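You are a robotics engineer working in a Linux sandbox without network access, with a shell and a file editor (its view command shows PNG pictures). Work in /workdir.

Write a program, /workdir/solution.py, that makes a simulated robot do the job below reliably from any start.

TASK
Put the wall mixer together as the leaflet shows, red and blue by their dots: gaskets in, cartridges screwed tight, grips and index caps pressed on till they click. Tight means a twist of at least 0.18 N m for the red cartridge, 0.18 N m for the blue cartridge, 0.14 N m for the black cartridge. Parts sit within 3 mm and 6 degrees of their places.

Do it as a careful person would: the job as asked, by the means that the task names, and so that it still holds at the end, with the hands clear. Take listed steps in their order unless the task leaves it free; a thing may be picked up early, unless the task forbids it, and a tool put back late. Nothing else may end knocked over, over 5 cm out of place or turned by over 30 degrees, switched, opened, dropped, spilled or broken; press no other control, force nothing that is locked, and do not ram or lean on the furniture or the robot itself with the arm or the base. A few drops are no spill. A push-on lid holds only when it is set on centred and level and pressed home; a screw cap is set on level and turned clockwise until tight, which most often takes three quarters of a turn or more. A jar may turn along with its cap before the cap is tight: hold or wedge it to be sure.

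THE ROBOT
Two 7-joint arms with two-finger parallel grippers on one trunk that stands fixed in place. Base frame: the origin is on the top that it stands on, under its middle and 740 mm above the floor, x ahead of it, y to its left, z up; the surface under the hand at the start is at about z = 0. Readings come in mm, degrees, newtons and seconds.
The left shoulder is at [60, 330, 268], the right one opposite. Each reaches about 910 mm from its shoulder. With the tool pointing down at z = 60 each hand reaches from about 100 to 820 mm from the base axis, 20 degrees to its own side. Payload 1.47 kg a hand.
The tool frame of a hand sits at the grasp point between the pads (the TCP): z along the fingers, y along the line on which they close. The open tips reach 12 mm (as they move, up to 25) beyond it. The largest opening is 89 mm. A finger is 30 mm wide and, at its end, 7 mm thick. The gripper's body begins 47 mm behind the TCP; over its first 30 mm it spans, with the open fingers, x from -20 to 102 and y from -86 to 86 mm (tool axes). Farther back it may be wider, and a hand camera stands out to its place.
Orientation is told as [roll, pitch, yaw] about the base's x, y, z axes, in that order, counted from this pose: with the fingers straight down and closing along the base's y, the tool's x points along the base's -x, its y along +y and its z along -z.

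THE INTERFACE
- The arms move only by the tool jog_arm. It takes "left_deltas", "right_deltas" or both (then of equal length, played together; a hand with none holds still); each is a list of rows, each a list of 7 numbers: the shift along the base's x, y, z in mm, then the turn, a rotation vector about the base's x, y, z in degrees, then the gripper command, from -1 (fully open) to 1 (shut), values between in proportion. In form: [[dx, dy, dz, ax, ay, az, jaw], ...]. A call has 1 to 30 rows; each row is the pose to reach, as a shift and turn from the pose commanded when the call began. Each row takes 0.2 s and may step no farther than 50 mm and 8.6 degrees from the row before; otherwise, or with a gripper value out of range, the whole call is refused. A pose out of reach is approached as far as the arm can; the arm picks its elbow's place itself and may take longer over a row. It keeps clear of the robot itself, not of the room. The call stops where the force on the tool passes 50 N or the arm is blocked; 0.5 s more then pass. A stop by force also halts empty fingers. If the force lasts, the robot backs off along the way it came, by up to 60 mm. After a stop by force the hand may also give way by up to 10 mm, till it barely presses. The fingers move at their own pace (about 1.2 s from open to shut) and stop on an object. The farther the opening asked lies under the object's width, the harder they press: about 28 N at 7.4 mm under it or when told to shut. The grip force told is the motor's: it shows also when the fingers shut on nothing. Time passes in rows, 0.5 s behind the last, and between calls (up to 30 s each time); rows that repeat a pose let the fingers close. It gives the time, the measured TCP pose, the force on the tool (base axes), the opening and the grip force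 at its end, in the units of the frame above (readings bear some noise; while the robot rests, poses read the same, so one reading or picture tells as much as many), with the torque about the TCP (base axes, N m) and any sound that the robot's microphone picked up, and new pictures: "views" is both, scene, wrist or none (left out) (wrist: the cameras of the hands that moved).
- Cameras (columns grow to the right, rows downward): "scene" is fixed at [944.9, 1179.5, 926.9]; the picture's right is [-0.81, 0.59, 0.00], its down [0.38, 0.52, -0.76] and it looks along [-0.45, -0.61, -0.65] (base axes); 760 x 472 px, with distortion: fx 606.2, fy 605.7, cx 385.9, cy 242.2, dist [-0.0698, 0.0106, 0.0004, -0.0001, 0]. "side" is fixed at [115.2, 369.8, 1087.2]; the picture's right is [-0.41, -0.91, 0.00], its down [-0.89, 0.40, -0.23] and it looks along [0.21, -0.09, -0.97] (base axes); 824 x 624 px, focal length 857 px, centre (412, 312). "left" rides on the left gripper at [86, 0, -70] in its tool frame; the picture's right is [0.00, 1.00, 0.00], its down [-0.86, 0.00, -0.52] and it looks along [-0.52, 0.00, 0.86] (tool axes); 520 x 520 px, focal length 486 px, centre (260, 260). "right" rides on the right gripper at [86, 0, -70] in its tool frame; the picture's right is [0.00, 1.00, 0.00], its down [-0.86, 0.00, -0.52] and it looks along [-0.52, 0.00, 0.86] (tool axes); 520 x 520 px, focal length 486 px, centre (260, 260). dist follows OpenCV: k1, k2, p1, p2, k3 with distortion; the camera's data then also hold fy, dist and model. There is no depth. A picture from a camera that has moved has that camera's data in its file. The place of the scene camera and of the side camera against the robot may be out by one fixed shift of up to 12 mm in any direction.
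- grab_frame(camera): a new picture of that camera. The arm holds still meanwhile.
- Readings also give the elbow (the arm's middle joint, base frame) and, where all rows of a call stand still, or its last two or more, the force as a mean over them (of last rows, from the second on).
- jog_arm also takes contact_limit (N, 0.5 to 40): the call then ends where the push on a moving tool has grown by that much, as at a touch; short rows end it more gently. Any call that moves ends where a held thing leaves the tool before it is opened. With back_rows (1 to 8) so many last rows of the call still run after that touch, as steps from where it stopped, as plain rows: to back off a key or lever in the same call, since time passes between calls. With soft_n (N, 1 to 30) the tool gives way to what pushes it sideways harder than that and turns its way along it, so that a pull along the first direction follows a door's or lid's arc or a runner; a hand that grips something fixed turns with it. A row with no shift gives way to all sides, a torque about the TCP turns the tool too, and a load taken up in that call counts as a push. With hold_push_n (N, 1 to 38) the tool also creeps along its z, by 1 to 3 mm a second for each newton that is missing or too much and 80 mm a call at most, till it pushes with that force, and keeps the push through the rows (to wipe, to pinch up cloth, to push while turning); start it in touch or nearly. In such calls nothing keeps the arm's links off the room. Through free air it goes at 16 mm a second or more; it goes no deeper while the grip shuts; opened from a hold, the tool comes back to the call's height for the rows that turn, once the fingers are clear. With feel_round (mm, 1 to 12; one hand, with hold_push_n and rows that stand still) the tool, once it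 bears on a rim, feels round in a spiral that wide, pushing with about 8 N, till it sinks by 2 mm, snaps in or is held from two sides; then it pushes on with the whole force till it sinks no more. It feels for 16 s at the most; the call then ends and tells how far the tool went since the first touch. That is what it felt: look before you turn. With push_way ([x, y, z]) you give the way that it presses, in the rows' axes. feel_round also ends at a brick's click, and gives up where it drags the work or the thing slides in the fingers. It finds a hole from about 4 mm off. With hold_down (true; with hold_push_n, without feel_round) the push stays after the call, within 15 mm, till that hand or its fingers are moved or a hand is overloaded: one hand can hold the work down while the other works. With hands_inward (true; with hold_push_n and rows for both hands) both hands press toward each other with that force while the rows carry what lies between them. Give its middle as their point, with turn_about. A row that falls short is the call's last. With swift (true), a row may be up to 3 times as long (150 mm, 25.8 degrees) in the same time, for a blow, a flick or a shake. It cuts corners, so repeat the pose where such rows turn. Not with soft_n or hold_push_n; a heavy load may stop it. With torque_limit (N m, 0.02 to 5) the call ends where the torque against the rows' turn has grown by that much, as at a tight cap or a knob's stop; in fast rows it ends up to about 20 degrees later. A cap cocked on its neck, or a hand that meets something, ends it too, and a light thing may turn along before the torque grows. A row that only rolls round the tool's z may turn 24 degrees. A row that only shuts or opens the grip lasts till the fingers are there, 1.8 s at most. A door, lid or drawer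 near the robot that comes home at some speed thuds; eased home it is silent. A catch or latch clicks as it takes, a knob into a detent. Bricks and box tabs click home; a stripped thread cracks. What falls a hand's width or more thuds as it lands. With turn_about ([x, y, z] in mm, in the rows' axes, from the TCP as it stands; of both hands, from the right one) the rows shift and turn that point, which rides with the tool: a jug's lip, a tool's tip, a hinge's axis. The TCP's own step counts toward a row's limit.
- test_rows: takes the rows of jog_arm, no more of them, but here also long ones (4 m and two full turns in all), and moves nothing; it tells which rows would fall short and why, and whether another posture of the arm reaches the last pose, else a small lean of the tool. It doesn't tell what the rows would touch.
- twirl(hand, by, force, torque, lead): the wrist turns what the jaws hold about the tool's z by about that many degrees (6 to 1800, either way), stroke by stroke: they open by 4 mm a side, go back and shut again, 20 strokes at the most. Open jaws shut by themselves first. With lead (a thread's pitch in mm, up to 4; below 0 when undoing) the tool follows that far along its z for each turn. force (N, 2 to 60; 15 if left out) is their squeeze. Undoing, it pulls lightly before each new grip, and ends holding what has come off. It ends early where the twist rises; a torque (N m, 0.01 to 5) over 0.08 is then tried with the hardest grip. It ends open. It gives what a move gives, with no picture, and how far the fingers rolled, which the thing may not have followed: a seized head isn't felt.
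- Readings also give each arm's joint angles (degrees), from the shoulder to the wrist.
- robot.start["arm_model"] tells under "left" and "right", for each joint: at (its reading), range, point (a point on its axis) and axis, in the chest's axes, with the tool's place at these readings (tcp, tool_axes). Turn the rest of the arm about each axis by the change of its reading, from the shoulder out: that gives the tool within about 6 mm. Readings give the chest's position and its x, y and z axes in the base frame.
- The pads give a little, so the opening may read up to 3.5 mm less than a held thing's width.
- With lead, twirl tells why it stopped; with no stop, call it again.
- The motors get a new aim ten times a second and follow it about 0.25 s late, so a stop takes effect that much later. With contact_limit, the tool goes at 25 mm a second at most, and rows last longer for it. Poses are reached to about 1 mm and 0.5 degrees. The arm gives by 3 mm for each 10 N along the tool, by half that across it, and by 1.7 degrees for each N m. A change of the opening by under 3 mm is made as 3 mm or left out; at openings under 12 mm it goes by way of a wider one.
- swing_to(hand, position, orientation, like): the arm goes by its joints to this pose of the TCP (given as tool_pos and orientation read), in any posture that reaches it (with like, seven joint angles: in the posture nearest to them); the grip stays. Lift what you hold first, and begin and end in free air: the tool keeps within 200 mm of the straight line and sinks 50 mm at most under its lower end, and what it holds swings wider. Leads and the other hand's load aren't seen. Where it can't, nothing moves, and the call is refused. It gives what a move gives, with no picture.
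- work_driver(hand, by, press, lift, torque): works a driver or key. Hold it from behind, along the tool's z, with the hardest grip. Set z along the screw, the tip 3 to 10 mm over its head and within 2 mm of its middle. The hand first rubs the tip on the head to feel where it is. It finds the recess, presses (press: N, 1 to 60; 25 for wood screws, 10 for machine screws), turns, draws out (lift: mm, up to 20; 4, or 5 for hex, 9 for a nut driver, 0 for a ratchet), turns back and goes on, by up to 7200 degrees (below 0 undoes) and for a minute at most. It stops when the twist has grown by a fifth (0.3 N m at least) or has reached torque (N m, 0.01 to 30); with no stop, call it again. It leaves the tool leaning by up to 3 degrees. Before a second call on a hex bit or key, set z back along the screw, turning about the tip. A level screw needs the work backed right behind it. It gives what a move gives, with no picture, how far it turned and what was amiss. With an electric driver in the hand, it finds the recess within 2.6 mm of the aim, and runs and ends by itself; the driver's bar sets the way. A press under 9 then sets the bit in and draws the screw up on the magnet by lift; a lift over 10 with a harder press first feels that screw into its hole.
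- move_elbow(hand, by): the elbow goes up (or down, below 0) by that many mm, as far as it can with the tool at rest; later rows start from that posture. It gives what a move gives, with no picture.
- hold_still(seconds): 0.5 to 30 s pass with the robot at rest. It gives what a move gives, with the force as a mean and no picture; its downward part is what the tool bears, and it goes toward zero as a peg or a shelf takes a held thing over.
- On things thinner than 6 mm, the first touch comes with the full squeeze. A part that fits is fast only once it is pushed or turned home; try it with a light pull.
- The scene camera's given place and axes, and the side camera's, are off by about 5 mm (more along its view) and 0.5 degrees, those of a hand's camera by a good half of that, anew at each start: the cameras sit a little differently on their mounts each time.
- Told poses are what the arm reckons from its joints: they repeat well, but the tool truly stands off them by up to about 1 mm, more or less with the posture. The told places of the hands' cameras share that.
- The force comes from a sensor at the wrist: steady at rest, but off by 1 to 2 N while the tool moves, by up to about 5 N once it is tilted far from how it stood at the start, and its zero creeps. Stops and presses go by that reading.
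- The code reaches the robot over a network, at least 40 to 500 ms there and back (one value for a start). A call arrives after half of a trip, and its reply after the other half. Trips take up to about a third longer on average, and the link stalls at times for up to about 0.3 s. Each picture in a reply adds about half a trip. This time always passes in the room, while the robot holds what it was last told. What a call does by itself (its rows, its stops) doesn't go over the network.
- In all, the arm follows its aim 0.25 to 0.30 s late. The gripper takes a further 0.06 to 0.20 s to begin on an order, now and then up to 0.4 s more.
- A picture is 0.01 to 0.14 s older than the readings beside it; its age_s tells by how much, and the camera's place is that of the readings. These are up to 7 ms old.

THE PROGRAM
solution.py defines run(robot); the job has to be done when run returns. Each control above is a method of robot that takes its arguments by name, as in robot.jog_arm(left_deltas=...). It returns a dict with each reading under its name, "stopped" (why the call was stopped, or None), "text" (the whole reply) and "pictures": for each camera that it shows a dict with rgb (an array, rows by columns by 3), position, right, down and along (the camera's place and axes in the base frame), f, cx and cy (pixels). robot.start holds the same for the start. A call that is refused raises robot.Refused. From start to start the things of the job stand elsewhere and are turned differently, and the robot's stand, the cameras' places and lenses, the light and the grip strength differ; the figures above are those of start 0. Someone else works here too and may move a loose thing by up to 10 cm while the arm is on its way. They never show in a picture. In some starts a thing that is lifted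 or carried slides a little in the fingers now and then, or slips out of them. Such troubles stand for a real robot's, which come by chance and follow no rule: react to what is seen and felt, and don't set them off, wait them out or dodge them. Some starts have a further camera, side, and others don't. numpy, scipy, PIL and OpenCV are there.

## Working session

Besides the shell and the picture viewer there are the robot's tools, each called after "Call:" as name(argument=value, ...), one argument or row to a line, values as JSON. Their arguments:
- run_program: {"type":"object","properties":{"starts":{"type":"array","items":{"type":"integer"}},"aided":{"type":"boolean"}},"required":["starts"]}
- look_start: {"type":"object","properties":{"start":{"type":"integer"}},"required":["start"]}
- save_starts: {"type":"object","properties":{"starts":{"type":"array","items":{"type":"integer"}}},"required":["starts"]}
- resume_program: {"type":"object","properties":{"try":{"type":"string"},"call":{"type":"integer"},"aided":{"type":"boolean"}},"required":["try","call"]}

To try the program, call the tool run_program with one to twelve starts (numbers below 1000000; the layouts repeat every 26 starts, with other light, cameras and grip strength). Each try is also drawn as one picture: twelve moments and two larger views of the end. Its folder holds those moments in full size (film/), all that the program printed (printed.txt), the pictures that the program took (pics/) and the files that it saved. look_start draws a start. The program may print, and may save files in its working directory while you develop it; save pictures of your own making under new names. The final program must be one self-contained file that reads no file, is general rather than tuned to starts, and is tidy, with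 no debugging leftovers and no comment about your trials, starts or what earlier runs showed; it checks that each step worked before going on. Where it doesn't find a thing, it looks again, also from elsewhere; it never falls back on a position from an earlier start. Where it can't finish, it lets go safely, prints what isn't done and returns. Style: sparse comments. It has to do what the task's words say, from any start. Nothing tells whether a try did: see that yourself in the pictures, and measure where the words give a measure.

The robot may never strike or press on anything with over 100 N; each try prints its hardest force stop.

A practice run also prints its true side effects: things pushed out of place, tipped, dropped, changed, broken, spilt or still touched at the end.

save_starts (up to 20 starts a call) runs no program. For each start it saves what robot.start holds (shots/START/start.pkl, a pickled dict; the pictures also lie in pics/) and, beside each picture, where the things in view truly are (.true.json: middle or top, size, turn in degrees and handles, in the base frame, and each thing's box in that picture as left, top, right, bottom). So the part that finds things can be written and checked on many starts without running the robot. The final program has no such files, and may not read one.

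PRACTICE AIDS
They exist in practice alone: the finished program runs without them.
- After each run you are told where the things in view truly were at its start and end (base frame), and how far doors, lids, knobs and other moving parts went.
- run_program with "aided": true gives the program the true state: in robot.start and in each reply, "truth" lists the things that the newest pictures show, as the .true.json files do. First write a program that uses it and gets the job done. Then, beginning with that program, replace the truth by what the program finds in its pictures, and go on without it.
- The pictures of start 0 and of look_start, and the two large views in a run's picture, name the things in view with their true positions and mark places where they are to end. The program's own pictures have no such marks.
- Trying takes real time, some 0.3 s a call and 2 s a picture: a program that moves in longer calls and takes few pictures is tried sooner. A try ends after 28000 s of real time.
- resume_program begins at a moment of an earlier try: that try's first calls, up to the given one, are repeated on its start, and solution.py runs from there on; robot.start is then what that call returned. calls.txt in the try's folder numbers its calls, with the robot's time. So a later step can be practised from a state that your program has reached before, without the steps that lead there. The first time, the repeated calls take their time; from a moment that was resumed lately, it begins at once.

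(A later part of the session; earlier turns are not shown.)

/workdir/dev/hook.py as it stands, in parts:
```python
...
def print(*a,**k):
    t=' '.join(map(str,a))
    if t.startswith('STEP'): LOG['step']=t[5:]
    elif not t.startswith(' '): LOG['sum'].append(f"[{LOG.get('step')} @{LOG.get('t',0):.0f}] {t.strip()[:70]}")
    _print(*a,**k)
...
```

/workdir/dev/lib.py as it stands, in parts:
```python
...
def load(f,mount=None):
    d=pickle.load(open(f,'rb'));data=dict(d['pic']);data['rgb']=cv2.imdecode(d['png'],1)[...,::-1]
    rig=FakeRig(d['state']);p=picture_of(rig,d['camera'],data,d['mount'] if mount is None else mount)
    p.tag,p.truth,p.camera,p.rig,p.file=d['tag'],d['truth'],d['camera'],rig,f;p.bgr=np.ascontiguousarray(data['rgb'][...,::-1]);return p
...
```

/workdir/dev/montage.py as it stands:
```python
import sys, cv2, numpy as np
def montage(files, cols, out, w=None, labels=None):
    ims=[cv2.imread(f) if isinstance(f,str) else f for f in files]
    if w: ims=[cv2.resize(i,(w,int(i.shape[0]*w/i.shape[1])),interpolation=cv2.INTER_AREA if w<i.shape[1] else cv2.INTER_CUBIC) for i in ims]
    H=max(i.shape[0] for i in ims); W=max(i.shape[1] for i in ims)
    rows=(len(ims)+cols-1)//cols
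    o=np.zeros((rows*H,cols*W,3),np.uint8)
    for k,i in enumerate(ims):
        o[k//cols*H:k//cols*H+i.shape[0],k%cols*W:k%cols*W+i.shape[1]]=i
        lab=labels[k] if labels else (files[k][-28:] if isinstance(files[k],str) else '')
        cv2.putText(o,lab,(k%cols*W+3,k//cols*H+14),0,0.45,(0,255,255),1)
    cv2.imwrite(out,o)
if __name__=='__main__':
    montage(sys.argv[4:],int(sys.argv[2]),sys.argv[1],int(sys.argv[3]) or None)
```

Call:
run_program(
  starts=[1,2,3,4,5,6,7,8],
  aided=true,
)

```text
start 1: the program ran to its end; ended at 1328 s after 637 calls; force stops 0; side effects: none; picture: runs/026_start1/film.png
truly, at the start (base frame, mm): fibre gasket middle [212.0, -53.0, 20.0], turned -90.0 degrees; chrome sleeve middle [156.0, -327.0, 16.0], turned 150.0 degrees; fibre gasket middle [212.0, -123.0, 20.0], turned -90.0 degrees; chrome sleeve middle [68.0, -541.0, 16.0], turned 136.0 degrees; chrome sleeve middle [157.0, -530.0, 16.0], turned -60.0 degrees; red cartridge middle [287.0, -194.0, 15.0], turned 93.0 degrees; red banded grip middle [368.0, -763.0, 15.0], turned 140.0 degrees; red index cap middle [131.0, -5.0, 5.0], turned -22.0 degrees; blue cartridge middle [447.0, -158.0, 13.0], turned 11.0 degrees; blue banded grip middle [370.0, -511.0, 15.0], turned 31.0 degrees; blue index cap middle [374.0, -20.0, 5.0], turned -100.0 degrees; black cartridge middle [353.0, -94.0, 13.0], turned -37.0 degrees; black diverter grip middle [249.0, -609.0, 14.0], turned 8.0 degrees; wall mixer leaflet middle [570.0, -426.0, 133.0], turned -84.0 degrees; cartridge block middle [238.0, -88.0, 11.0], turned -90.0 degrees; pipe elbow middle [640.0, 210.0, 24.0], turned 120.0 degrees
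truly, at the end (base frame, mm): 
                                                                                                                                                                                                                                                                                                                                                                                                                                                                                                                                                                                                                                                                                                                                                                                                                                                                                                                                                                                                                                                                                                                                                                                                                                                                                                                                                                                                                                                                                                                                                                                                                                                                                                                                                                                         
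SUMMARY t=1328 cpu=256 [cartridge red 0 @137] LOST no hand can get at the red cartridge | [cartridge black 0 @235] FAILED the part could not be taken | [cartridge black 1 @339] FAILED the part could not be taken | [cartridge black 2 @441] FAILED the part could not be taken | [cartridge black 3 @538] FAILED the part could not be taken | [sleeve red 0 @721] FAILED the part slipped out of the fingers | [sleeve red 0 @826] RECOVER the sleeve is nowhere to be seen | [sleeve black 0 @879] FAILED the part slipped out of the fingers | [sleeve black 0 @996] RECOVER the sleeve is nowhere to be seen | [sleeve blue 0 @996] LOST no hand can get at the sleeve | [grip red 0 @1019] FAILED the part slipped out of the fingers | [grip red 0 @1134] RECOVER the grip is nowhere to be seen

start 2: the program ran to its end; ended at 1348 s after 557 calls; force stops 0; side effects: none; picture: runs/026_start2/film.png
truly, at the start (base frame, mm): fibre gasket middle [660.0, -278.0, 20.0], turned 148.0 degrees; chrome sleeve middle [470.0, -167.0, 16.0], turned -6.0 degrees; fibre gasket middle [601.0, -241.0, 20.0], turned 148.0 degrees; chrome sleeve middle [405.0, 16.0, 16.0], turned -140.0 degrees; chrome sleeve middle [58.0, -176.0, 16.0], turned 146.0 degrees; red cartridge middle [544.0, -383.0, 15.0], turned -42.0 degrees; red banded grip middle [218.0, -82.0, 15.0], turned 124.0 degrees; red index cap middle [710.0, -479.0, 5.0], turned -38.0 degrees; blue cartridge middle [642.0, -523.0, 13.0], turned 177.0 degrees; blue banded grip middle [189.0, -277.0, 15.0], turned -25.0 degrees; blue index cap middle [667.0, -621.0, 5.0], turned 109.0 degrees; black cartridge middle [591.0, -428.0, 13.0], turned -10.0 degrees; black diverter grip middle [325.0, -86.0, 14.0], turned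 172.0 degrees; wall mixer leaflet middle [317.0, -561.0, 133.0], turned 151.0 degrees; cartridge block middle [617.0, -281.0, 11.0], turned 148.0 degrees
truly, at the end (base frame, mm): fibre gasket middle [424.0, -435.0, 15.0], turned -177.0 degrees; chrome sleeve middle [389.0, -318.0, 104.0], turned -7.0 degrees; fibre gasket middle [595.0, -246.0, 17.0], turned 141.0 degrees; chrome sleeve middle [334.0, -263.0, 104.0], turned 175.0 degrees; chrome sleeve middle [444.0, -372.0, 104.0], turned 161.0 degrees; red cartridge middle [444.0, -373.0, 112.0], turned -61.0 degrees; red banded grip middle [444.0, -373.0, 141.0], turned 79.0 degrees; red index cap middle [444.0, -373.0, 156.0], turned -87.0 degrees; blue cartridge middle [334.0, -263.0, 112.0], turned -74.0 degrees; blue banded grip middle [334.0, -263.0, 141.0], turned 3.0 degrees; blue index cap middle [334.0, -263.0, 156.0], turned 83.0 degrees; black cartridge middle [591.0, -428.0, 13.0], turned -10.0 degrees; black diverter grip middle [381.0, -319.0, 133.0], turned 141.0 degrees; wall mixer leaflet middle [317.0, -561.0, 133.0], turned 151.0 degrees; cartridge block middle [617.0, -281.0, 11.0], turned 148.0 degrees
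                                                                                                                                                                                                                                                                                                                                                                                                                                                                                                                                                                                                                                                                                                                                                                                                                                                                                                                                                                                                                                                                                                                                                                                                                                                                                                                                                                                                                                                                                                                                                                                                                                                                                                                                                                                                                                                                                                                                                                                                    
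SUMMARY t=1348 cpu=329 [gasket red 0 @74] FAILED the gasket is not in the fingers | [gasket red 1 @114] FAILED the gasket is not in the fingers | [gasket red 2 @144] FAILED the gasket is not in the fingers | [gasket red 2 @246] RECOVER the gasket is nowhere to be seen | [gasket blue 0 @246] LOST no hand can get at the gasket | [cartridge black 0 @540] FAILED the part could not be taken | [cartridge black 1 @637] FAILED the part could not be taken | [cartridge black 2 @735] FAILED the part could not be taken | [cartridge black 3 @854] FAILED the part could not be taken

start 3: the program ran to its end; ended at 994 s after 433 calls; force stops 0; side effects: none; picture: runs/026_start3/film.png
truly, at the start (base frame, mm): fibre gasket middle [161.0, -99.0, 20.0], turned -122.0 degrees; chrome sleeve middle [111.0, -449.0, 16.0], turned 90.0 degrees; fibre gasket middle [123.0, -158.0, 20.0], turned -122.0 degrees; chrome sleeve middle [82.0, -520.0, 16.0], turned -151.0 degrees; chrome sleeve middle [186.0, -437.0, 16.0], turned -68.0 degrees; red cartridge middle [338.0, -187.0, 13.0], turned -129.0 degrees; red banded grip middle [269.0, -742.0, 15.0], turned 104.0 degrees; red index cap middle [314.0, 30.0, 5.0], turned -88.0 degrees; blue cartridge middle [353.0, -78.0, 13.0], turned 54.0 degrees; blue banded grip middle [340.0, -555.0, 15.0], turned -45.0 degrees; blue index cap middle [352.0, -20.0, 5.0], turned 123.0 degrees; black cartridge middle [189.0, -158.0, 32.0], turned -88.0 degrees; black diverter grip middle [194.0, -636.0, 14.0], turned 95.0 degrees; cartridge block middle [164.0, -143.0, 11.0], turned -122.0 degrees
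truly, at the end (base frame, mm): fibre gasket middle [300.0, -427.0, 98.0], turned 88.0 degrees; chrome sleeve middle [300.0, -350.0, 104.0], turned 150.0 degrees; fibre gasket middle [300.0, -271.0, 98.0], turned 42.0 degrees; chrome sleeve middle [299.0, -428.0, 104.0], turned 89.0 degrees; chrome sleeve middle [300.0, -271.0, 104.0], turned 126.0 degrees; red cartridge middle [300.0, -272.0, 112.0], turned -153.0 degrees; red banded grip middle [300.0, -272.0, 142.0], turned 178.0 degrees; red index cap middle [300.0, -272.0, 156.0], turned -179.0 degrees; blue cartridge middle [300.0, -428.0, 112.0], turned 12.0 degrees; blue banded grip middle [300.0, -428.0, 142.0], turned -15.0 degrees; blue index cap middle [300.0, -428.0, 156.0], turned 107.0 degrees; black cartridge middle [300.0, -350.0, 111.0], turned 77.0 degrees; black diverter grip middle [300.0, -350.0, 140.0], turned 153.0 degrees; wall mixer leaflet middle [517.0, -392.0, 133.0], turned -92.0 degrees; cartridge block middle [164.0, -143.0, 11.0], turned -122.0 degrees
                                                                                                                                                                                                                                                                                                                                                                                                                                                                                                                                                                                                                                                                                                                                                                                                                                                                                                                                                                                                                                                                                                                                                                                                                                                                                                                                                                                                 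                                                                                                                                                                                                                                                                                                                                                                                                                                                                                                                                                                                                                                                                                                                                                                                                                                                                                                                                                                                    
SUMMARY t=994 cpu=48 [gasket red 0 @98] FAILED the gasket is not in the fingers | [gasket blue 0 @150] FAILED the gasket is not in the fingers | [gasket blue 1 @179] FAILED the gasket is not in the fingers

start 4: the program did not end by itself; ended at 804 s after 364 calls; force stops 0; side effects: mixer hot knob is still touched; picture: runs/026_start4/film.png
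truly, at the start (base frame, mm): fibre gasket middle [312.0, 550.0, 20.0], turned -130.0 degrees; chrome sleeve middle [143.0, 145.0, 16.0], turned -170.0 degrees; fibre gasket middle [268.0, 496.0, 20.0], turned -130.0 degrees; chrome sleeve middle [280.0, 79.0, 16.0], turned 15.0 degrees; chrome sleeve middle [35.0, 223.0, 16.0], turned -52.0 degrees; red cartridge middle [446.0, 404.0, 13.0], turned 114.0 degrees; red banded grip middle [148.0, -108.0, 15.0], turned 86.0 degrees; red index cap middle [415.0, 659.0, 5.0], turned 147.0 degrees; blue cartridge middle [553.0, 524.0, 13.0], turned -56.0 degrees; blue banded grip middle [76.0, 53.0, 15.0], turned -133.0 degrees; blue index cap middle [722.0, 475.0, 5.0], turned -144.0 degrees; black cartridge middle [332.0, 488.0, 32.0], turned -96.0 degrees; black diverter grip middle [300.0, -50.0, 14.0], turned 119.0 degrees; wall mixer leaflet middle [589.0, 124.0, 133.0], turned -144.0 degrees; cartridge block middle [310.0, 506.0, 11.0], turned -130.0 degrees
truly, at the end (base frame, mm): fibre gasket middle [373.0, 303.0, 98.0], turned -146.0 degrees; chrome sleeve middle [263.0, 192.0, 104.0], turned -140.0 degrees; fibre gasket middle [263.0, 192.0, 98.0], turned -148.0 degrees; chrome sleeve middle [318.0, 248.0, 104.0], turned 46.0 degrees; chrome sleeve middle [374.0, 303.0, 104.0], turned 68.0 degrees; red cartridge middle [373.0, 303.0, 112.0], turned -3.0 degrees; red banded grip middle [374.0, 302.0, 143.0], turned 101.0 degrees; red index cap middle [415.0, 659.0, 5.0], turned 147.0 degrees; blue cartridge middle [263.0, 192.0, 112.0], turned 13.0 degrees; blue banded grip middle [76.0, 53.0, 15.0], turned -133.0 degrees; blue index cap middle [722.0, 475.0, 5.0], turned -144.0 degrees; black cartridge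 middle [318.0, 247.0, 111.0], turned 175.0 degrees; black diverter grip middle [300.0, -50.0, 14.0], turned 119.0 degrees; cartridge block middle [310.0, 506.0, 11.0], turned -130.0 degrees; wall mixer leaflet middle [589.0, 124.0, 133.0], turned -144.0 degrees
56, 20, 171] q [83, -32, -28, 155, 79, 15, -40]  dq 2 F [-0.7, 2.2, -1.5] w 41.0 27.5  
   #337 764 swing l [266.5, 193.0, 206.4] [0, 0, -180] q [33, -46, 1, 158, 0, 68, 33]  dq 1 F [-0.9, -0.1, -0.4] w 41.0 27.7  
   pic 79 check_hold true chrome sleeve off [ 0.9  0.  -0. ] tilt 0
   HOLD 0.11 0.55 [-3.4 -0.  17.4] [5.6 7.9 5.8] [-0.47  0.24  0.05] 0.5
   #339 766 jog_a l [266.2, 192.2, 177.2] [0, 0, 180] F [0.0, 0.2, -0.3] w 41.0 27.7  
   #340 773 jog_a l [266.3, 192.0, 120.9] [0, 0, 180] F [-0.6, 0.2, 0.6] w 41.0 27.9 {'contact_limit': 3} ['stopped in row 30 (left hand): the force on the tool changed by as much as was asked']
   FOOT 88.0
   #341 774 jog_a l [266.3, 192.0, 120.8] [0, 0, 180] F [-0.4, 0.1, -0.1] w 55.0 0.0  
   #342 775 jog_a l [265.8, 192.3, 191.1] [0, 0, 180] F [-0.5, 0.0, -0.2] w 55.0 0.0  
   pic 80 inspect chrome sleeve [ 1.00e-01 -2.00e-01  1.04e+02] t0; fibre gasket [ 0.1 -0.2 98. ] t0; blue cartridge [ 1.00e-01 -2.00e-01  1.12e+02] t0;
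   SEATED 0.29 0.68 [0. 0. 0.] [ 0.54 -0.09  0.58] [ 0.2 -0. ]
STEP grip red 0
   #344 779 swing l [147.7, -109.4, 100.6] [0, 0, 90] q [71, 7, 8, 132, -1, 41, -11]  dq 8 F [-0.4, 0.1, -0.2] w 55.0 0.0  
   #345 781 jog_a l [147.4, -110.1, 99.2] [0, 0, 90] F [-0.5, 0.3, -0.3] w 58.1 0.1  
   pic 81 fetch 
   seen [('grip', [148, -108, 15], 2.2, np.float64(48.0))]
   #347 782 jog_a l [148.8, -108.2, 67.8] [0, 0, 90] F [-0.3, 0.0, 0.2] w 58.1 0.1  
   #348 785 jog_a l [148.5, -108.1, 29.2] [0, 0, 90] F [-0.5, 0.1, -0.3] w 58.1 0.0 {'contact_limit': 5} 
   #349 786 jog_a l [148.5, -108.0, 29.3] [0, 0, 90] F [-0.5, 0.3, 0.2] w 44.9 27.8  
   #350 788 jog_a l [148.3, -107.7, 45.4] [0, 0, 90] F [-0.7, 0.4, -0.4] w 44.9 27.3  
   #351 789 jog_a l [148.0, -107.8, 89.9] [0, 0, 90] F [-0.2, 0.3, -0.6] w 44.9 27.5  
   pic 82 check_hold true red banded grip off [ 1.3 -0.  -0.4] tilt 0
   HOLD 0.46 0.78 [-0.1  0.  14.3] [-0.  0.  0.] [ 1.04 -0.14 -1.5 ] 1.0
   #353 792 swing l [373.3, 302.7, 202.6] [0, 0, 105] q [6, -29, -1, 149, 0, 61, -70]  dq 1 F [-0.4, -0.1, 0.0] w 44.9 28.5  
   pic 83 check_hold true red banded grip off [0.7 0.4 0.3] tilt 0
   HOLD 0.24 0.77 [-0.1  0.  14.3] [-0.  0.  0.] [ 0.82  0.1  -1.51] 0.6
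   #355 793 jog_a l [372.8, 302.5, 172.9] [0, 0, 105] F [-0.6, 0.2, -0.2] w 44.9 27.9  
   #356 795 jog_a l [373.2, 302.4, 164.9] [0, 0, 105] F [-0.5, 0.0, -0.4] w 44.9 27.5 {'contact_limit': 3} ['stopped in row 7 (left hand): the force on the tool changed by as much as was asked']
   FOOT 135.6

start 5: the program ran to its end; ended at 1331 s after 592 calls; force stops 0; side effects: none; picture: runs/026_start5/film.png
truly, at the start (base frame, mm): fibre gasket middle [501.0, 575.0, 20.0], turned -126.0 degrees; chrome sleeve middle [268.0, 286.0, 16.0], turned -141.0 degrees; fibre gasket middle [461.0, 518.0, 20.0], turned -126.0 degrees; chrome sleeve middle [205.0, 20.0, 16.0], turned -133.0 degrees; chrome sleeve middle [204.0, 319.0, 16.0], turned 29.0 degrees; red cartridge middle [458.0, 399.0, 13.0], turned -66.0 degrees; red banded grip middle [200.0, -86.0, 15.0], turned -84.0 degrees; red index cap middle [638.0, 461.0, 5.0], turned 37.0 degrees; blue cartridge middle [600.0, 534.0, 14.0], turned 37.0 degrees; blue banded grip middle [307.0, 86.0, 15.0], turned -178.0 degrees; blue index cap middle [767.0, 457.0, 5.0], turned 157.0 degrees; black cartridge middle [598.0, 358.0, 13.0], turned -170.0 degrees; black diverter grip middle [109.0, 45.0, 14.0], turned 150.0 degrees; wall mixer leaflet middle [570.0, 30.0, 133.0], turned -126.0 degrees; cartridge block middle [502.0, 532.0, 11.0], turned -126.0 degrees
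truly, at the end (base frame, mm): fibre gasket middle [444.0, 303.0, 98.0], turned -140.0 degrees; chrome sleeve middle [334.0, 192.0, 104.0], turned -141.0 degrees; fibre gasket middle [334.0, 192.0, 98.0], turned 144.0 degrees; chrome sleeve middle [444.0, 303.0, 104.0], turned -118.0 degrees; chrome sleeve middle [389.0, 248.0, 104.0], turned 28.0 degrees; red cartridge middle [458.0, 399.0, 13.0], turned -66.0 degrees; red banded grip middle [329.0, -10.0, 23.0], turned -40.0 degrees; red index cap middle [446.0, 303.0, 124.0], turned 50.0 degrees; blue cartridge middle [334.0, 192.0, 112.0], turned 73.0 degrees; blue banded grip middle [334.0, 192.0, 142.0], turned -148.0 degrees; blue index cap middle [334.0, 192.0, 156.0], turned 139.0 degrees; black cartridge middle [340.0, 593.0, 13.0], turned -150.0 degrees; black diverter grip middle [386.0, 249.0, 133.0], turned -152.0 degrees; wall mixer leaflet middle [570.0, 30.0, 133.0], turned -126.0 degrees; cartridge block middle [502.0, 532.0, 11.0], turned -125.0 degrees
                                                                                                                                                                                                                                                                                                                                                                                                                                                                                                                                                                                                                                                                                                                                                                                                                                                                                                                                                                                                                                                                                                                                                                                                                                                                                                                                                                                                             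                                                                                                                                                                                                                                                                                                                                                                                                                                                                                                                                                                                                                                                                                                          
SUMMARY t=1330 cpu=229 [cartridge red 0 @120] LOST no hand can get at the red cartridge | [cartridge black 0 @288] FAILED the part could not be taken | [cartridge black 1 @407] FAILED the part could not be taken | [cartridge black 2 @524] FAILED the part could not be taken | [cartridge black 3 @640] FAILED the part could not be taken | [grip red 0 @1002] FAILED the part slipped out of the fingers | [grip red 0 @1133] RECOVER the grip is nowhere to be seen

start 6: the program ran to its end; ended at 901 s after 409 calls; force stops 0; side effects: none; picture: runs/026_start6/film.png
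truly, at the start (base frame, mm): fibre gasket middle [173.0, -103.0, 20.0], turned -123.0 degrees; chrome sleeve middle [111.0, -462.0, 16.0], turned 18.0 degrees; fibre gasket middle [135.0, -162.0, 20.0], turned -123.0 degrees; chrome sleeve middle [389.0, -689.0, 16.0], turned 138.0 degrees; chrome sleeve middle [160.0, -601.0, 16.0], turned 71.0 degrees; red cartridge middle [378.0, -203.0, 13.0], turned -104.0 degrees; red banded grip middle [250.0, -747.0, 15.0], turned -145.0 degrees; red index cap middle [311.0, 2.0, 5.0], turned -146.0 degrees; blue cartridge middle [441.0, 0.0, 13.0], turned 149.0 degrees; blue banded grip middle [318.0, -573.0, 15.0], turned -16.0 degrees; blue index cap middle [181.0, 46.0, 5.0], turned -117.0 degrees; black cartridge middle [334.0, -98.0, 13.0], turned -72.0 degrees; black diverter grip middle [197.0, -497.0, 14.0], turned -19.0 degrees; cartridge block middle [176.0, -147.0, 11.0], turned -123.0 degrees
truly, at the end (base frame, mm): fibre gasket middle [300.0, -428.0, 98.0], turned 86.0 degrees; chrome sleeve middle [300.0, -428.0, 104.0], turned 78.0 degrees; fibre gasket middle [300.0, -272.0, 98.0], turned -48.0 degrees; chrome sleeve middle [300.0, -272.0, 104.0], turned -117.0 degrees; chrome sleeve middle [300.0, -350.0, 104.0], turned 161.0 degrees; red cartridge middle [300.0, -272.0, 112.0], turned 57.0 degrees; red banded grip middle [300.0, -272.0, 142.0], turned -29.0 degrees; red index cap middle [300.0, -272.0, 156.0], turned -147.0 degrees; blue cartridge middle [300.0, -428.0, 112.0], turned 11.0 degrees; blue banded grip middle [300.0, -428.0, 142.0], turned 29.0 degrees; blue index cap middle [300.0, -428.0, 156.0], turned 92.0 degrees; black cartridge middle [300.0, -350.0, 111.0], turned 31.0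 degrees; black diverter grip middle [300.0, -350.0, 140.0], turned 160.0 degrees; wall mixer leaflet middle [574.0, -431.0, 133.0], turned -102.0 degrees; cartridge block middle [176.0, -147.0, 11.0], turned -123.0 degrees
                                                                                                                                                                                                                                                                                                                                                                                                                                                                                                                                                                                                                                                                                                                                                                                                                                                                                                                                                                                                                                                                                                                                                                                                                                                                                                                                                                                                                                                                                                                                                                                                                                                                                                                                                                                                                                                                                                                                                                                                                                                                                                                                                                                                                                                                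                                                                                                                  
SUMMARY t=901 cpu=83 [gasket blue 0 @104] FAILED the gasket is not in the fingers | [gasket blue 0 @197] RECOVER the gasket is nowhere to be seen | [cartridge red 0 @250] FAILED there is no free spot in reach

start 7: the program ran to its end; ended at 893 s after 378 calls; force stops 0; side effects: none; picture: runs/026_start7/film.png
truly, at the start (base frame, mm): fibre gasket middle [487.0, 670.0, 20.0], turned -122.0 degrees; chrome sleeve middle [116.0, 476.0, 16.0], turned 130.0 degrees; fibre gasket middle [450.0, 611.0, 20.0], turned -122.0 degrees; chrome sleeve middle [189.0, 200.0, 16.0], turned -80.0 degrees; chrome sleeve middle [325.0, 448.0, 16.0], turned 43.0 degrees; red cartridge middle [484.0, 561.0, 32.0], turned -122.0 degrees; red banded grip middle [156.0, 123.0, 15.0], turned -153.0 degrees; red index cap middle [632.0, 737.0, 5.0], turned 153.0 degrees; blue cartridge middle [635.0, 549.0, 13.0], turned 136.0 degrees; blue banded grip middle [329.0, 155.0, 15.0], turned 11.0 degrees; blue index cap middle [673.0, 624.0, 5.0], turned 150.0 degrees; black cartridge middle [495.0, 433.0, 16.0], turned 8.0 degrees; black diverter grip middle [237.0, 89.0, 14.0], turned 71.0 degrees; cartridge block middle [491.0, 627.0, 11.0], turned -122.0 degrees; wall mixer leaflet middle [621.0, 183.0, 133.0], turned -146.0 degrees
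truly, at the end (base frame, mm): fibre gasket middle [334.0, 263.0, 98.0], turned 133.0 degrees; chrome sleeve middle [445.0, 374.0, 104.0], turned -95.0 degrees; fibre gasket middle [445.0, 373.0, 98.0], turned -139.0 degrees; chrome sleeve middle [334.0, 263.0, 104.0], turned 146.0 degrees; chrome sleeve middle [390.0, 318.0, 104.0], turned 13.0 degrees; red cartridge middle [444.0, 373.0, 112.0], turned -137.0 degrees; red banded grip middle [444.0, 373.0, 142.0], turned -48.0 degrees; red index cap middle [444.0, 373.0, 156.0], turned -163.0 degrees; blue cartridge middle [334.0, 263.0, 112.0], turned -39.0 degrees; blue banded grip middle [334.0, 263.0, 141.0], turned 42.0 degrees; blue index cap middle [334.0, 263.0, 156.0], turned 61.0 degrees; black cartridge middle [389.0, 318.0, 111.0], turned -75.0 degrees; black diverter grip middle [389.0, 318.0, 140.0], turned 115.0 degrees; wall mixer leaflet middle [621.0, 183.0, 133.0], turned -146.0 degrees
                                                                                                                                                                                                                                                                                                                                                                                                                                                                                                                                                                                                                                                                                                                                                                                                                                                                                                                                                                                                                                                                                                                                                                                                                                                                                                                                                                                                                                                                                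                                                                                                                                                                                                                                                                                                                                                                                                                                                                                                                                                                                                                                                                                                                                                                                                                                                                                                                                                                                                                                                                                             
SUMMARY t=893 cpu=63

start 8: the program ran to its end; ended at 915 s after 393 calls; force stops 0; side effects: none; picture: runs/026_start8/film.png
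truly, at the start (base frame, mm): fibre gasket middle [555.0, 586.0, 20.0], turned -118.0 degrees; chrome sleeve middle [326.0, -8.0, 16.0], turned 84.0 degrees; fibre gasket middle [522.0, 524.0, 20.0], turned -118.0 degrees; chrome sleeve middle [489.0, 194.0, 16.0], turned 5.0 degrees; chrome sleeve middle [155.0, 100.0, 16.0], turned 129.0 degrees; red cartridge middle [588.0, 299.0, 13.0], turned 84.0 degrees; red banded grip middle [158.0, 274.0, 15.0], turned -123.0 degrees; red index cap middle [512.0, 725.0, 5.0], turned -102.0 degrees; blue cartridge middle [629.0, 372.0, 13.0], turned 173.0 degrees; blue banded grip middle [303.0, 108.0, 15.0], turned 47.0 degrees; blue index cap middle [710.0, 606.0, 5.0], turned -1.0 degrees; black cartridge middle [678.0, 479.0, 13.0], turned 179.0 degrees; black diverter grip middle [230.0, 179.0, 14.0], turned -42.0 degrees; cartridge block middle [561.0, 543.0, 11.0], turned -118.0 degrees; wall mixer leaflet middle [679.0, 128.0, 133.0], turned -124.0 degrees
truly, at the end (base frame, mm): fibre gasket middle [369.0, 228.0, 98.0], turned -122.0 degrees; chrome sleeve middle [425.0, 283.0, 104.0], turned 100.0 degrees; fibre gasket middle [479.0, 338.0, 98.0], turned -133.0 degrees; chrome sleeve middle [480.0, 338.0, 104.0], turned 35.0 degrees; chrome sleeve middle [370.0, 228.0, 104.0], turned -171.0 degrees; red cartridge middle [479.0, 338.0, 112.0], turned 26.0 degrees; red banded grip middle [158.0, 274.0, 15.0], turned -123.0 degrees; red index cap middle [481.0, 336.0, 136.0], turned -157.0 degrees; blue cartridge middle [369.0, 228.0, 112.0], turned 28.0 degrees; blue banded grip middle [369.0, 228.0, 142.0], turned 62.0 degrees; blue index cap middle [369.0, 228.0, 156.0], turned 10.0 degrees; black cartridge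 middle [424.0, 283.0, 111.0], turned 30.0 degrees; black diverter grip middle [424.0, 283.0, 140.0], turned 37.0 degrees; wall mixer leaflet middle [679.0, 128.0, 133.0], turned -124.0 degrees; cartridge block middle [561.0, 543.0, 11.0], turned -118.0 degrees
                                                                                                                                                                                                                                                                                                                                                                                                                                                                                                                                                                                                                                                                                                                                                                                                                                                                                                                                                                                                                                                                                                                                                                                                                                                                                                                                                                                                                                                                                                                                                                                                                                                                                                                                                                                                                                                                                                                                                                                                                                                                                                                         
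SUMMARY t=914 cpu=62 [gasket red 0 @76] FAILED the gasket is not in the fingers | [grip red 0 @694] FAILED the fingers met something on the way to the grip | [grip red 1 @702] FAILED the fingers met something on the way to the grip | [grip red 2 @711] FAILED the fingers met something on the way to the grip | [grip red 3 @719] FAILED the fingers met something on the way to the grip | [diverter grip black 0 @739] FAILED the part slipped out of the fingers
```

```bash
cd /workdir; ls -la --time-style=full-iso runs/026_start4 | grep -v x_0[0-7] ; tail -4 runs/026_start4/calls.txt | cut -c1-400; tail -3 runs/026_start4/printed.txt | cut -c1-300; ls -la --time-style=full-iso runs/026_start*/printed.txt; du -sh runs/026_start*; for s in 1 2 3 4 5 6 7 8; do ls runs/026_start$s | grep -c x_; done; df -h /workdir | tail -1
```

```text
total 33508
drwxr-xr-x  4 agent agent    4096 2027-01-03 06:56:22.142358108 +0000 .
drwxr-xr-x 47 agent agent    4096 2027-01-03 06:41:02.574324498 +0000 ..
-rw-r--r--  1 agent agent    7308 1970-01-01 00:00:00.000000000 +0000 calls.txt
drwxr-xr-x  2 agent agent    4096 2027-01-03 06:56:20.766358058 +0000 film
-rw-r--r--  1 agent agent 1419757 1970-01-01 00:00:00.000000000 +0000 film.png
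drwxr-xr-x  2 agent agent    4096 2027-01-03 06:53:35.232378398 +0000 pics
-rw-r--r--  1 agent agent   39818 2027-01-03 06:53:38.866979621 +0000 printed.txt
-rw-r--r--  1 agent agent   74486 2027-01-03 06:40:55.799052313 +0000 solution.py
-rw-r--r--  1 agent agent  402959 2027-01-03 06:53:21.006861655 +0000 x_080.pkl
-rw-r--r--  1 agent agent  350078 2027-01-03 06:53:24.858351628 +0000 x_081.pkl
-rw-r--r--  1 agent agent  352123 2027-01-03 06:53:31.623856303 +0000 x_082.pkl
-rw-r--r--  1 agent agent  415746 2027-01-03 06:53:35.256550106 +0000 x_083.pkl
354 791.6 s grab_frame
355 793.1 s jog_arm
356 795.2 s jog_arm
357 803.5 s jog_arm
   #355 793 jog_a l [372.8, 302.5, 172.9] [0, 0, 105] F [-0.6, 0.2, -0.2] w 44.9 27.9  
   #356 795 jog_a l [373.2, 302.4, 164.9] [0, 0, 105] F [-0.5, 0.0, -0.4] w 44.9 27.5 {'contact_limit': 3} ['stopped in row 7 (left hand): the force on the tool changed by as much as was asked']
   FOOT 135.6
-rw-r--r-- 1 agent agent 72096 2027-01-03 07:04:35.834376152 +0000 runs/026_start1/printed.txt
-rw-r--r-- 1 agent agent 62663 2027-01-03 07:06:25.158380148 +0000 runs/026_start2/printed.txt
-rw-r--r-- 1 agent agent 63758 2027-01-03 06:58:56.658363755 +0000 runs/026_start3/printed.txt
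-rw-r--r-- 1 agent agent 39818 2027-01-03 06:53:38.866979621 +0000 runs/026_start4/printed.txt
-rw-r--r-- 1 agent agent 67615 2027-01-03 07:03:52.130374555 +0000 runs/026_start5/printed.txt
-rw-r--r-- 1 agent agent 50073 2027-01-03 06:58:06.690361929 +0000 runs/026_start6/printed.txt
-rw-r--r-- 1 agent agent 46667 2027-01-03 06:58:03.750361822 +0000 runs/026_start7/printed.txt
-rw-r--r-- 1 agent agent 48206 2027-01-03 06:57:29.434360567 +0000 runs/026_start8/printed.txt
138M	runs/026_start1
99M	runs/026_start2
57M	runs/026_start3
69M	runs/026_start4
97M	runs/026_start5
76M	runs/026_start6
67M	runs/026_start7
64M	runs/026_start8
174
144
84
84
148
101
85
83
/dev/vda        252G  3.1G   79G   4% /
```

```bash
cd /workdir && for s in 1 5 8; do echo == $s; grep -B5 -A0 "FAILED the part slipped" runs/026_start$s/printed.txt | grep -v SUMMARY | cut -c1-330; done
```

```text
== 1
   #347 718 jog_a r [160.0, -532.7, 93.7] [0, 0, 120] F [-0.3, 0.3, -0.4] w 40.2 27.1  
   pic 82 check_hold true chrome sleeve off [0.  0.4 0.2] tilt 0
   HOLD 0.39 0.88 [-3.4 -0.  17.5] [-0. -0.  0.] [-0.05 -0.09  0.22] 0.1
   #349 720 swing r [172.2, -554.3, 183.4] [0, 0, 120] q [-14, -60, -43, 158, -37, 77, 31]  dq 1 F [-0.2, -0.2, -0.6] w 40.2 26.9  
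   #350 721 swing r [259.6, -472.2, 207.7] [1, 1, 148] q [-4, -53, -26, 158, -23, 73, 19]  dq 26 F [-0.6, -1.0, -2.6] w 29.6 0.0  ['heard: thud', 'stopped (right hand): the held thing left the tool']
FAILED the part slipped out of the fingers
--
   #427 875 jog_a r [354.5, -619.8, 48.8] [0, 0, 120] F [-0.3, -0.2, -0.6] w 40.6 27.8  
   #428 877 jog_a r [353.8, -619.9, 92.6] [0, 0, 120] F [0.0, 0.3, -0.7] w 40.6 28.0  
   pic 109 check_hold 
   HOLD 0.32 0.90 [-0.3 -0.  17.1] [0.7 0.4 0.7] [ 0.17 -0.1   0.54] 0.2
   #430 879 swing r [354.3, -432.9, 186.7] [0, 1, 139] q [-19, -30, 0, 152, 0, 57, 22]  dq 18 F [0.4, -0.2, 1.4] w 29.6 0.1  ['heard: thud, thud', 'stopped (right hand): the held thing left the tool']
FAILED the part slipped out of the fingers
--
   #493 1014 jog_a r [367.5, -763.8, 45.4] [0, 0, 135] F [-0.2, 0.4, -0.3] w 44.9 7.0  
   #494 1016 jog_a r [367.4, -763.5, 89.3] [0, 0, 135] F [-0.3, -0.1, -0.2] w 44.9 27.5  
   pic 134 check_hold 
   HOLD 0.41 0.81 [-0.1 -0.  14.6] [ 2.  -0.5  2. ] [ 0.94 -0.1   3.52] 1.6
   #496 1019 swing r [409.5, -401.5, 206.8] [1, 1, 173] q [-12, -21, 1, 142, 0, 59, -4]  dq 25 F [-0.4, -0.6, 0.5] w 33.5 0.1  ['heard: thud', 'stopped (right hand): the held thing left the tool']
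FAILED the part slipped out of the fingers
--
   TOP 161.2
   #636 1328 jog_a r [300.7, -427.0, 238.7] [0, 0, 90] F [-0.3, -0.3, 0.3] w 0.0 22.3  
   pic 173 inspect 
   SEATED 0.04 0.84 [ 6.  -7.1 -3.7] [ 0.04  3.21 -4.05] [0.7 5.3]
                                                                                                                                                                                                                                                                                                                                          
== 5
   #434 999 jog_a l [200.2, -85.8, 45.8] [0, 0, 165] F [-0.8, -0.4, 0.1] w 44.4 26.3  
   #435 1000 jog_a l [200.2, -85.4, 90.0] [0, 0, 165] F [-0.5, -0.4, -0.2] w 44.4 26.9  
   pic 107 check_hold true red banded grip off [-0.3  0.6  0.3] tilt 0
   HOLD 0.53 0.76 [ 0.3 -0.  14.7] [-0.7  0.4 -0.7] [ 0.3   0.24 -1.29] 0.8
   #437 1002 swing l [381.0, 60.9, 143.1] [-1, 1, 173] q [45, -3, -4, 135, -2, 48, 34]  dq 41 F [4.8, 5.0, 0.8] w 34.1 0.1  ['stopped (left hand): the held thing left the tool']
FAILED the part slipped out of the fingers
--
   TOP 160.5
   #585 1330 jog_a l [332.7, 192.5, 237.9] [0, 1, 150] F [0.0, -0.5, 0.0] w 0.0 22.9  
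   pic 147 inspect chrome sleeve [  0.4  -0.5 104. ] t0; fibre gasket [ 0.4 -0.5 98. ] t0; blue cartridge [  0.4  -0.5 112. ] t0; blue banded grip [  0.4  -0.5 142. ] t0; blue index cap [  0.4  -0.5 156. ] t0;
   SEATED 0.26 0.84 [-4.6  1.4  2.5] [-0.8   0.48 -1.7 ] [19.4 -8.3]
                                                                                                                                                                                                                                                                                                                                          
== 8
   #299 732 jog_a l [231.2, 179.6, 69.6] [0, 0, -45] F [0.2, 0.5, -0.1] w 46.8 0.0  
   #300 735 jog_a l [230.8, 179.4, 31.7] [0, 0, -45] F [0.9, 0.6, -0.1] w 46.8 0.0 {'contact_limit': 5} 
   #301 736 jog_a l [230.8, 179.4, 31.8] [0, 0, -45] F [0.4, 0.8, 0.1] w 34.1 25.9  
   #302 738 jog_a l [230.7, 179.5, 47.5] [0, 0, -45] F [0.3, 0.9, -1.1] w 34.1 26.1  
   #303 739 jog_a l [231.1, 179.7, 91.5] [0, 0, -45] F [0.4, 0.7, -0.2] w 23.7 0.0  ['stopped in row 3 (left hand): the held thing left the tool']
FAILED the part slipped out of the fingers
--
   TOP 160.7
   #391 914 jog_a l [366.0, 228.3, 237.2] [0, 1, 165] F [0.5, 0.4, -0.3] w 0.0 22.4  
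   pic 82 inspect fibre gasket [-0.6 -0.3 98. ] t0; chrome sleeve [  0.4  -0.3 104. ] t0; blue cartridge [ -0.6  -0.3 112. ] t0; blue banded grip [ -0.6  -0.3 142. ] t0; blue index cap [ -0.6  -0.3 156. ] t0;
   SEATED 0.26 0.85 [-4.4  3.7  2.8] [-0.26  0.24 -1.25] [ 4.6 -1.5]
                                                                                                                                                                                                                                                                                                                                          
```

View /workdir/runs/026_start1/film.png

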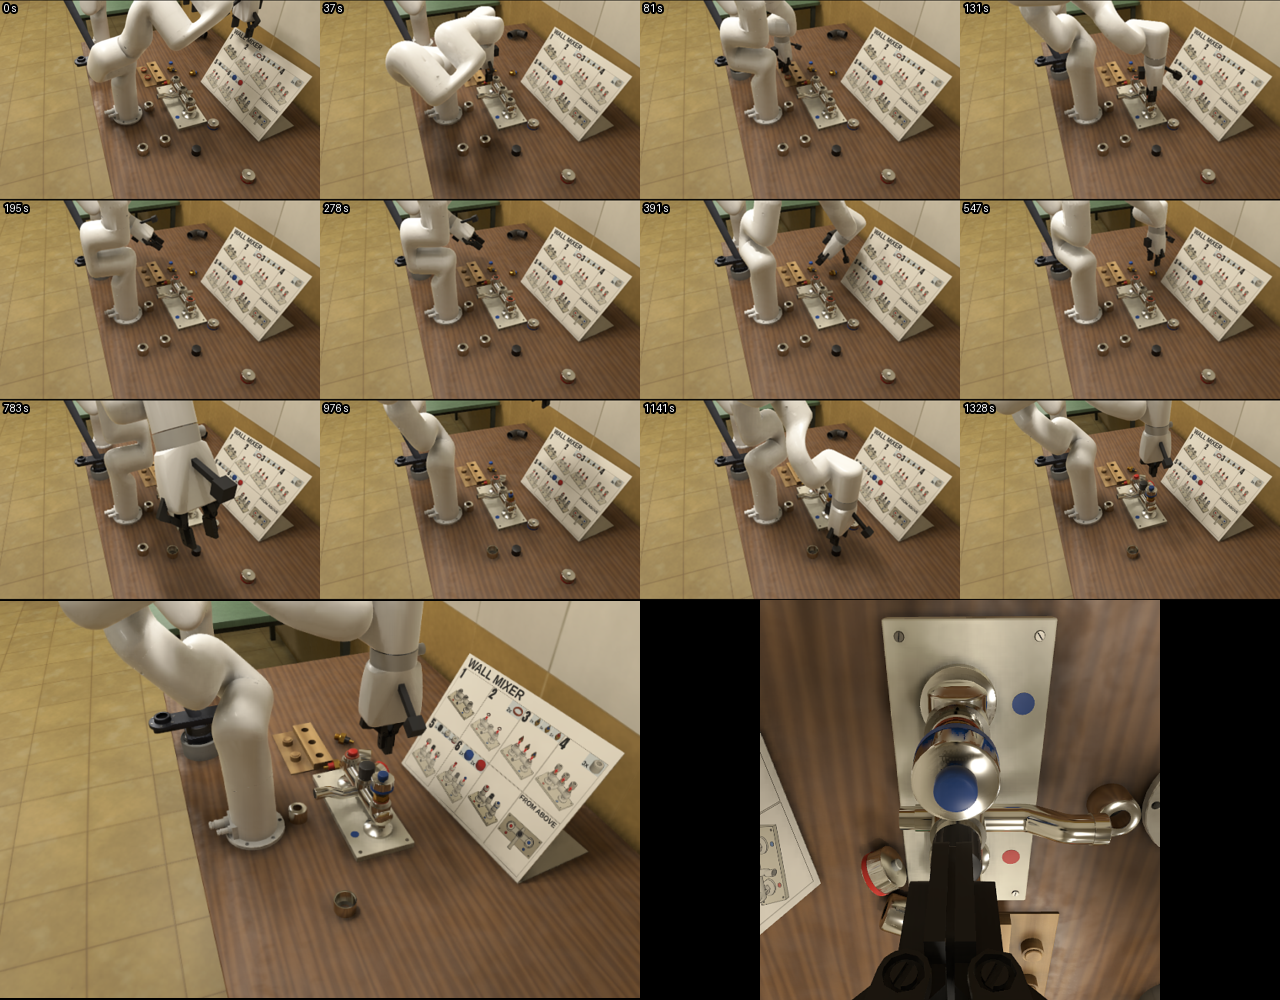

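```bash
cd /workdir && cat dev/lib.py dev/pics.py; cat > dev/track.py <<'E'
import sys,pickle,glob,numpy as np
d='runs/'+sys.argv[1];pat=sys.argv[2];lo=int(sys.argv[3]) if len(sys.argv)>3 else 0;hi=int(sys.argv[4]) if len(sys.argv)>4 else 999
seen=set()
for f in sorted(glob.glob(d+'/x_*.pkl'))[lo:hi]:
    x=pickle.load(open(f,'rb'))
    for t in x['truth']:
        k=(t['name'],tuple(t['centre']),t.get('tilt'))
        if pat in t['name'] and k not in seen: seen.add(k);print(f[-7:-4],x['tag'],round(x['state']['time_s']),*k)
E
./py dev/track.py 026_start1 sleeve 80; ./py dev/track.py 026_start1 "red band" 130;  ./py dev/track.py 026_start5 "red band" 105; ./py dev/track.py 026_start8 "diverter" 60 72
```

```text
import glob,pickle,sys,time,json,os
from montage import montage
for _f in sorted(glob.glob('/workdir/src/*.py')): exec(compile(open(_f).read(),_f,'exec'))
np.set_printoptions(precision=2,suppress=True,linewidth=170)
class Fake:
    class Refused(Exception): pass
    def __init__(s,n): s.start=pickle.load(open(f'/workdir/shots/{n}/start.pkl','rb'))
class FakeRig(Rig):
    def __init__(s,state):
        s.now=state
        if not hasattr(FakeRig,'A'): FakeRig.A=Rig(Fake(0)).arms
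        s.arms=FakeRig.A;s.space=Space(s.arms.values())
def load(f,mount=None):
    d=pickle.load(open(f,'rb'));data=dict(d['pic']);data['rgb']=cv2.imdecode(d['png'],1)[...,::-1]
    rig=FakeRig(d['state']);p=picture_of(rig,d['camera'],data,d['mount'] if mount is None else mount)
    p.tag,p.truth,p.camera,p.rig,p.file=d['tag'],d['truth'],d['camera'],rig,f;p.bgr=np.ascontiguousarray(data['rgb'][...,::-1]);return p
def tagof(f): return pickle.load(open(f,'rb'))['tag']
def dataset(tags=None,dirs=None):
    C=pickle.load(open('/workdir/tmp/cal.pkl','rb'))
    for d,(mount,m,cam) in C.items():
        if dirs and not any(d.endswith(str(x)) for x in dirs): continue
        for f in sorted(glob.glob('/workdir/'+d+'/x_*.pkl'))[4:]:
            t=tagof(f)
            if tags is None or tags(t):
                p=load(f,mount);p.mixer=Mixer(*m);p.name=d[-2:]+'/'+f[-6:-4];yield p
def part_of(name):
    w=name.split()
    if 'gasket' in name: return Part('gasket')
    if 'sleeve' in name: return Part('sleeve')
    if name.endswith('cartridge'): return Part('cartridge',w[0])
    if 'banded' in name: return Part('grip',w[0])
    if 'diverter' in name: return Part('diverter grip','black')
    if 'cap' in name: return Part('cap',w[0])
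def true_pose(t):
    a=turn(Z,t['yaw'])@turn(Y,t['tilt'])@Z
    return np.array(t['centre'],float),a
def overlay(p,part,s,half=90,zoom=3):
    c=np.int32(p.project(s.centre));im=cv2.copyMakeBorder(p.bgr,half,half,half,half,0)
    c=np.clip(c,0,519);im=im[c[1]:c[1]+2*half,c[0]:c[0]+2*half];im=cv2.resize(np.uint8(np.clip(im*1.4,0,255)),None,fx=zoom,fy=zoom,interpolation=cv2.INTER_CUBIC)
    T=lambda px:tuple(np.int32((px-c+half+.5)*zoom))
    for q in p.project(part.outline(s.centre,s.axis,p.p)[0]): cv2.circle(im,T(q),1,(0,255,0),-1)
    return im
from lib import *
fs=[]
for a in sys.argv[3:]:
    d,ns=a.split(':');d=glob.glob('runs/*'+d)[0];fs+=[f'{d}/x_{int(n):03d}.pkl' for n in ns.split(',')]
D=[pickle.load(open(f,'rb')) for f in fs]
montage([cv2.imdecode(x['png'],1) for x in D],int(sys.argv[1]),'/workdir/tmp/m.png',int(sys.argv[2]),[f[5:-4]+' '+str(x['tag']) for f,x in zip(fs,D)])
080 inspect 706 chrome sleeve (156.0, -327.0, 16.0) 0
080 inspect 706 chrome sleeve (68.0, -541.0, 16.0) 0
080 inspect 706 chrome sleeve (157.0, -530.0, 16.0) 0
082 check_hold 718 chrome sleeve (158.0, -530.0, 76.0) 0
105 inspect 985 red banded grip (200.0, -86.0, 15.0) 0
107 check_hold 1000 red banded grip (200.0, -86.0, 75.0) 0
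108 seek 1008 red banded grip (329.0, -10.0, 23.0) 90
060 inspect 683 black diverter grip (230.0, 179.0, 14.0) 0
066 seek 743 black diverter grip (213.0, 161.0, 14.0) 0
068 check_hold 755 black diverter grip (212.0, 161.0, 75.0) 0
069 check_hold 759 black diverter grip (424.0, 283.0, 186.0) 0
070 inspect 785 black diverter grip (424.0, 283.0, 140.0) 0
```

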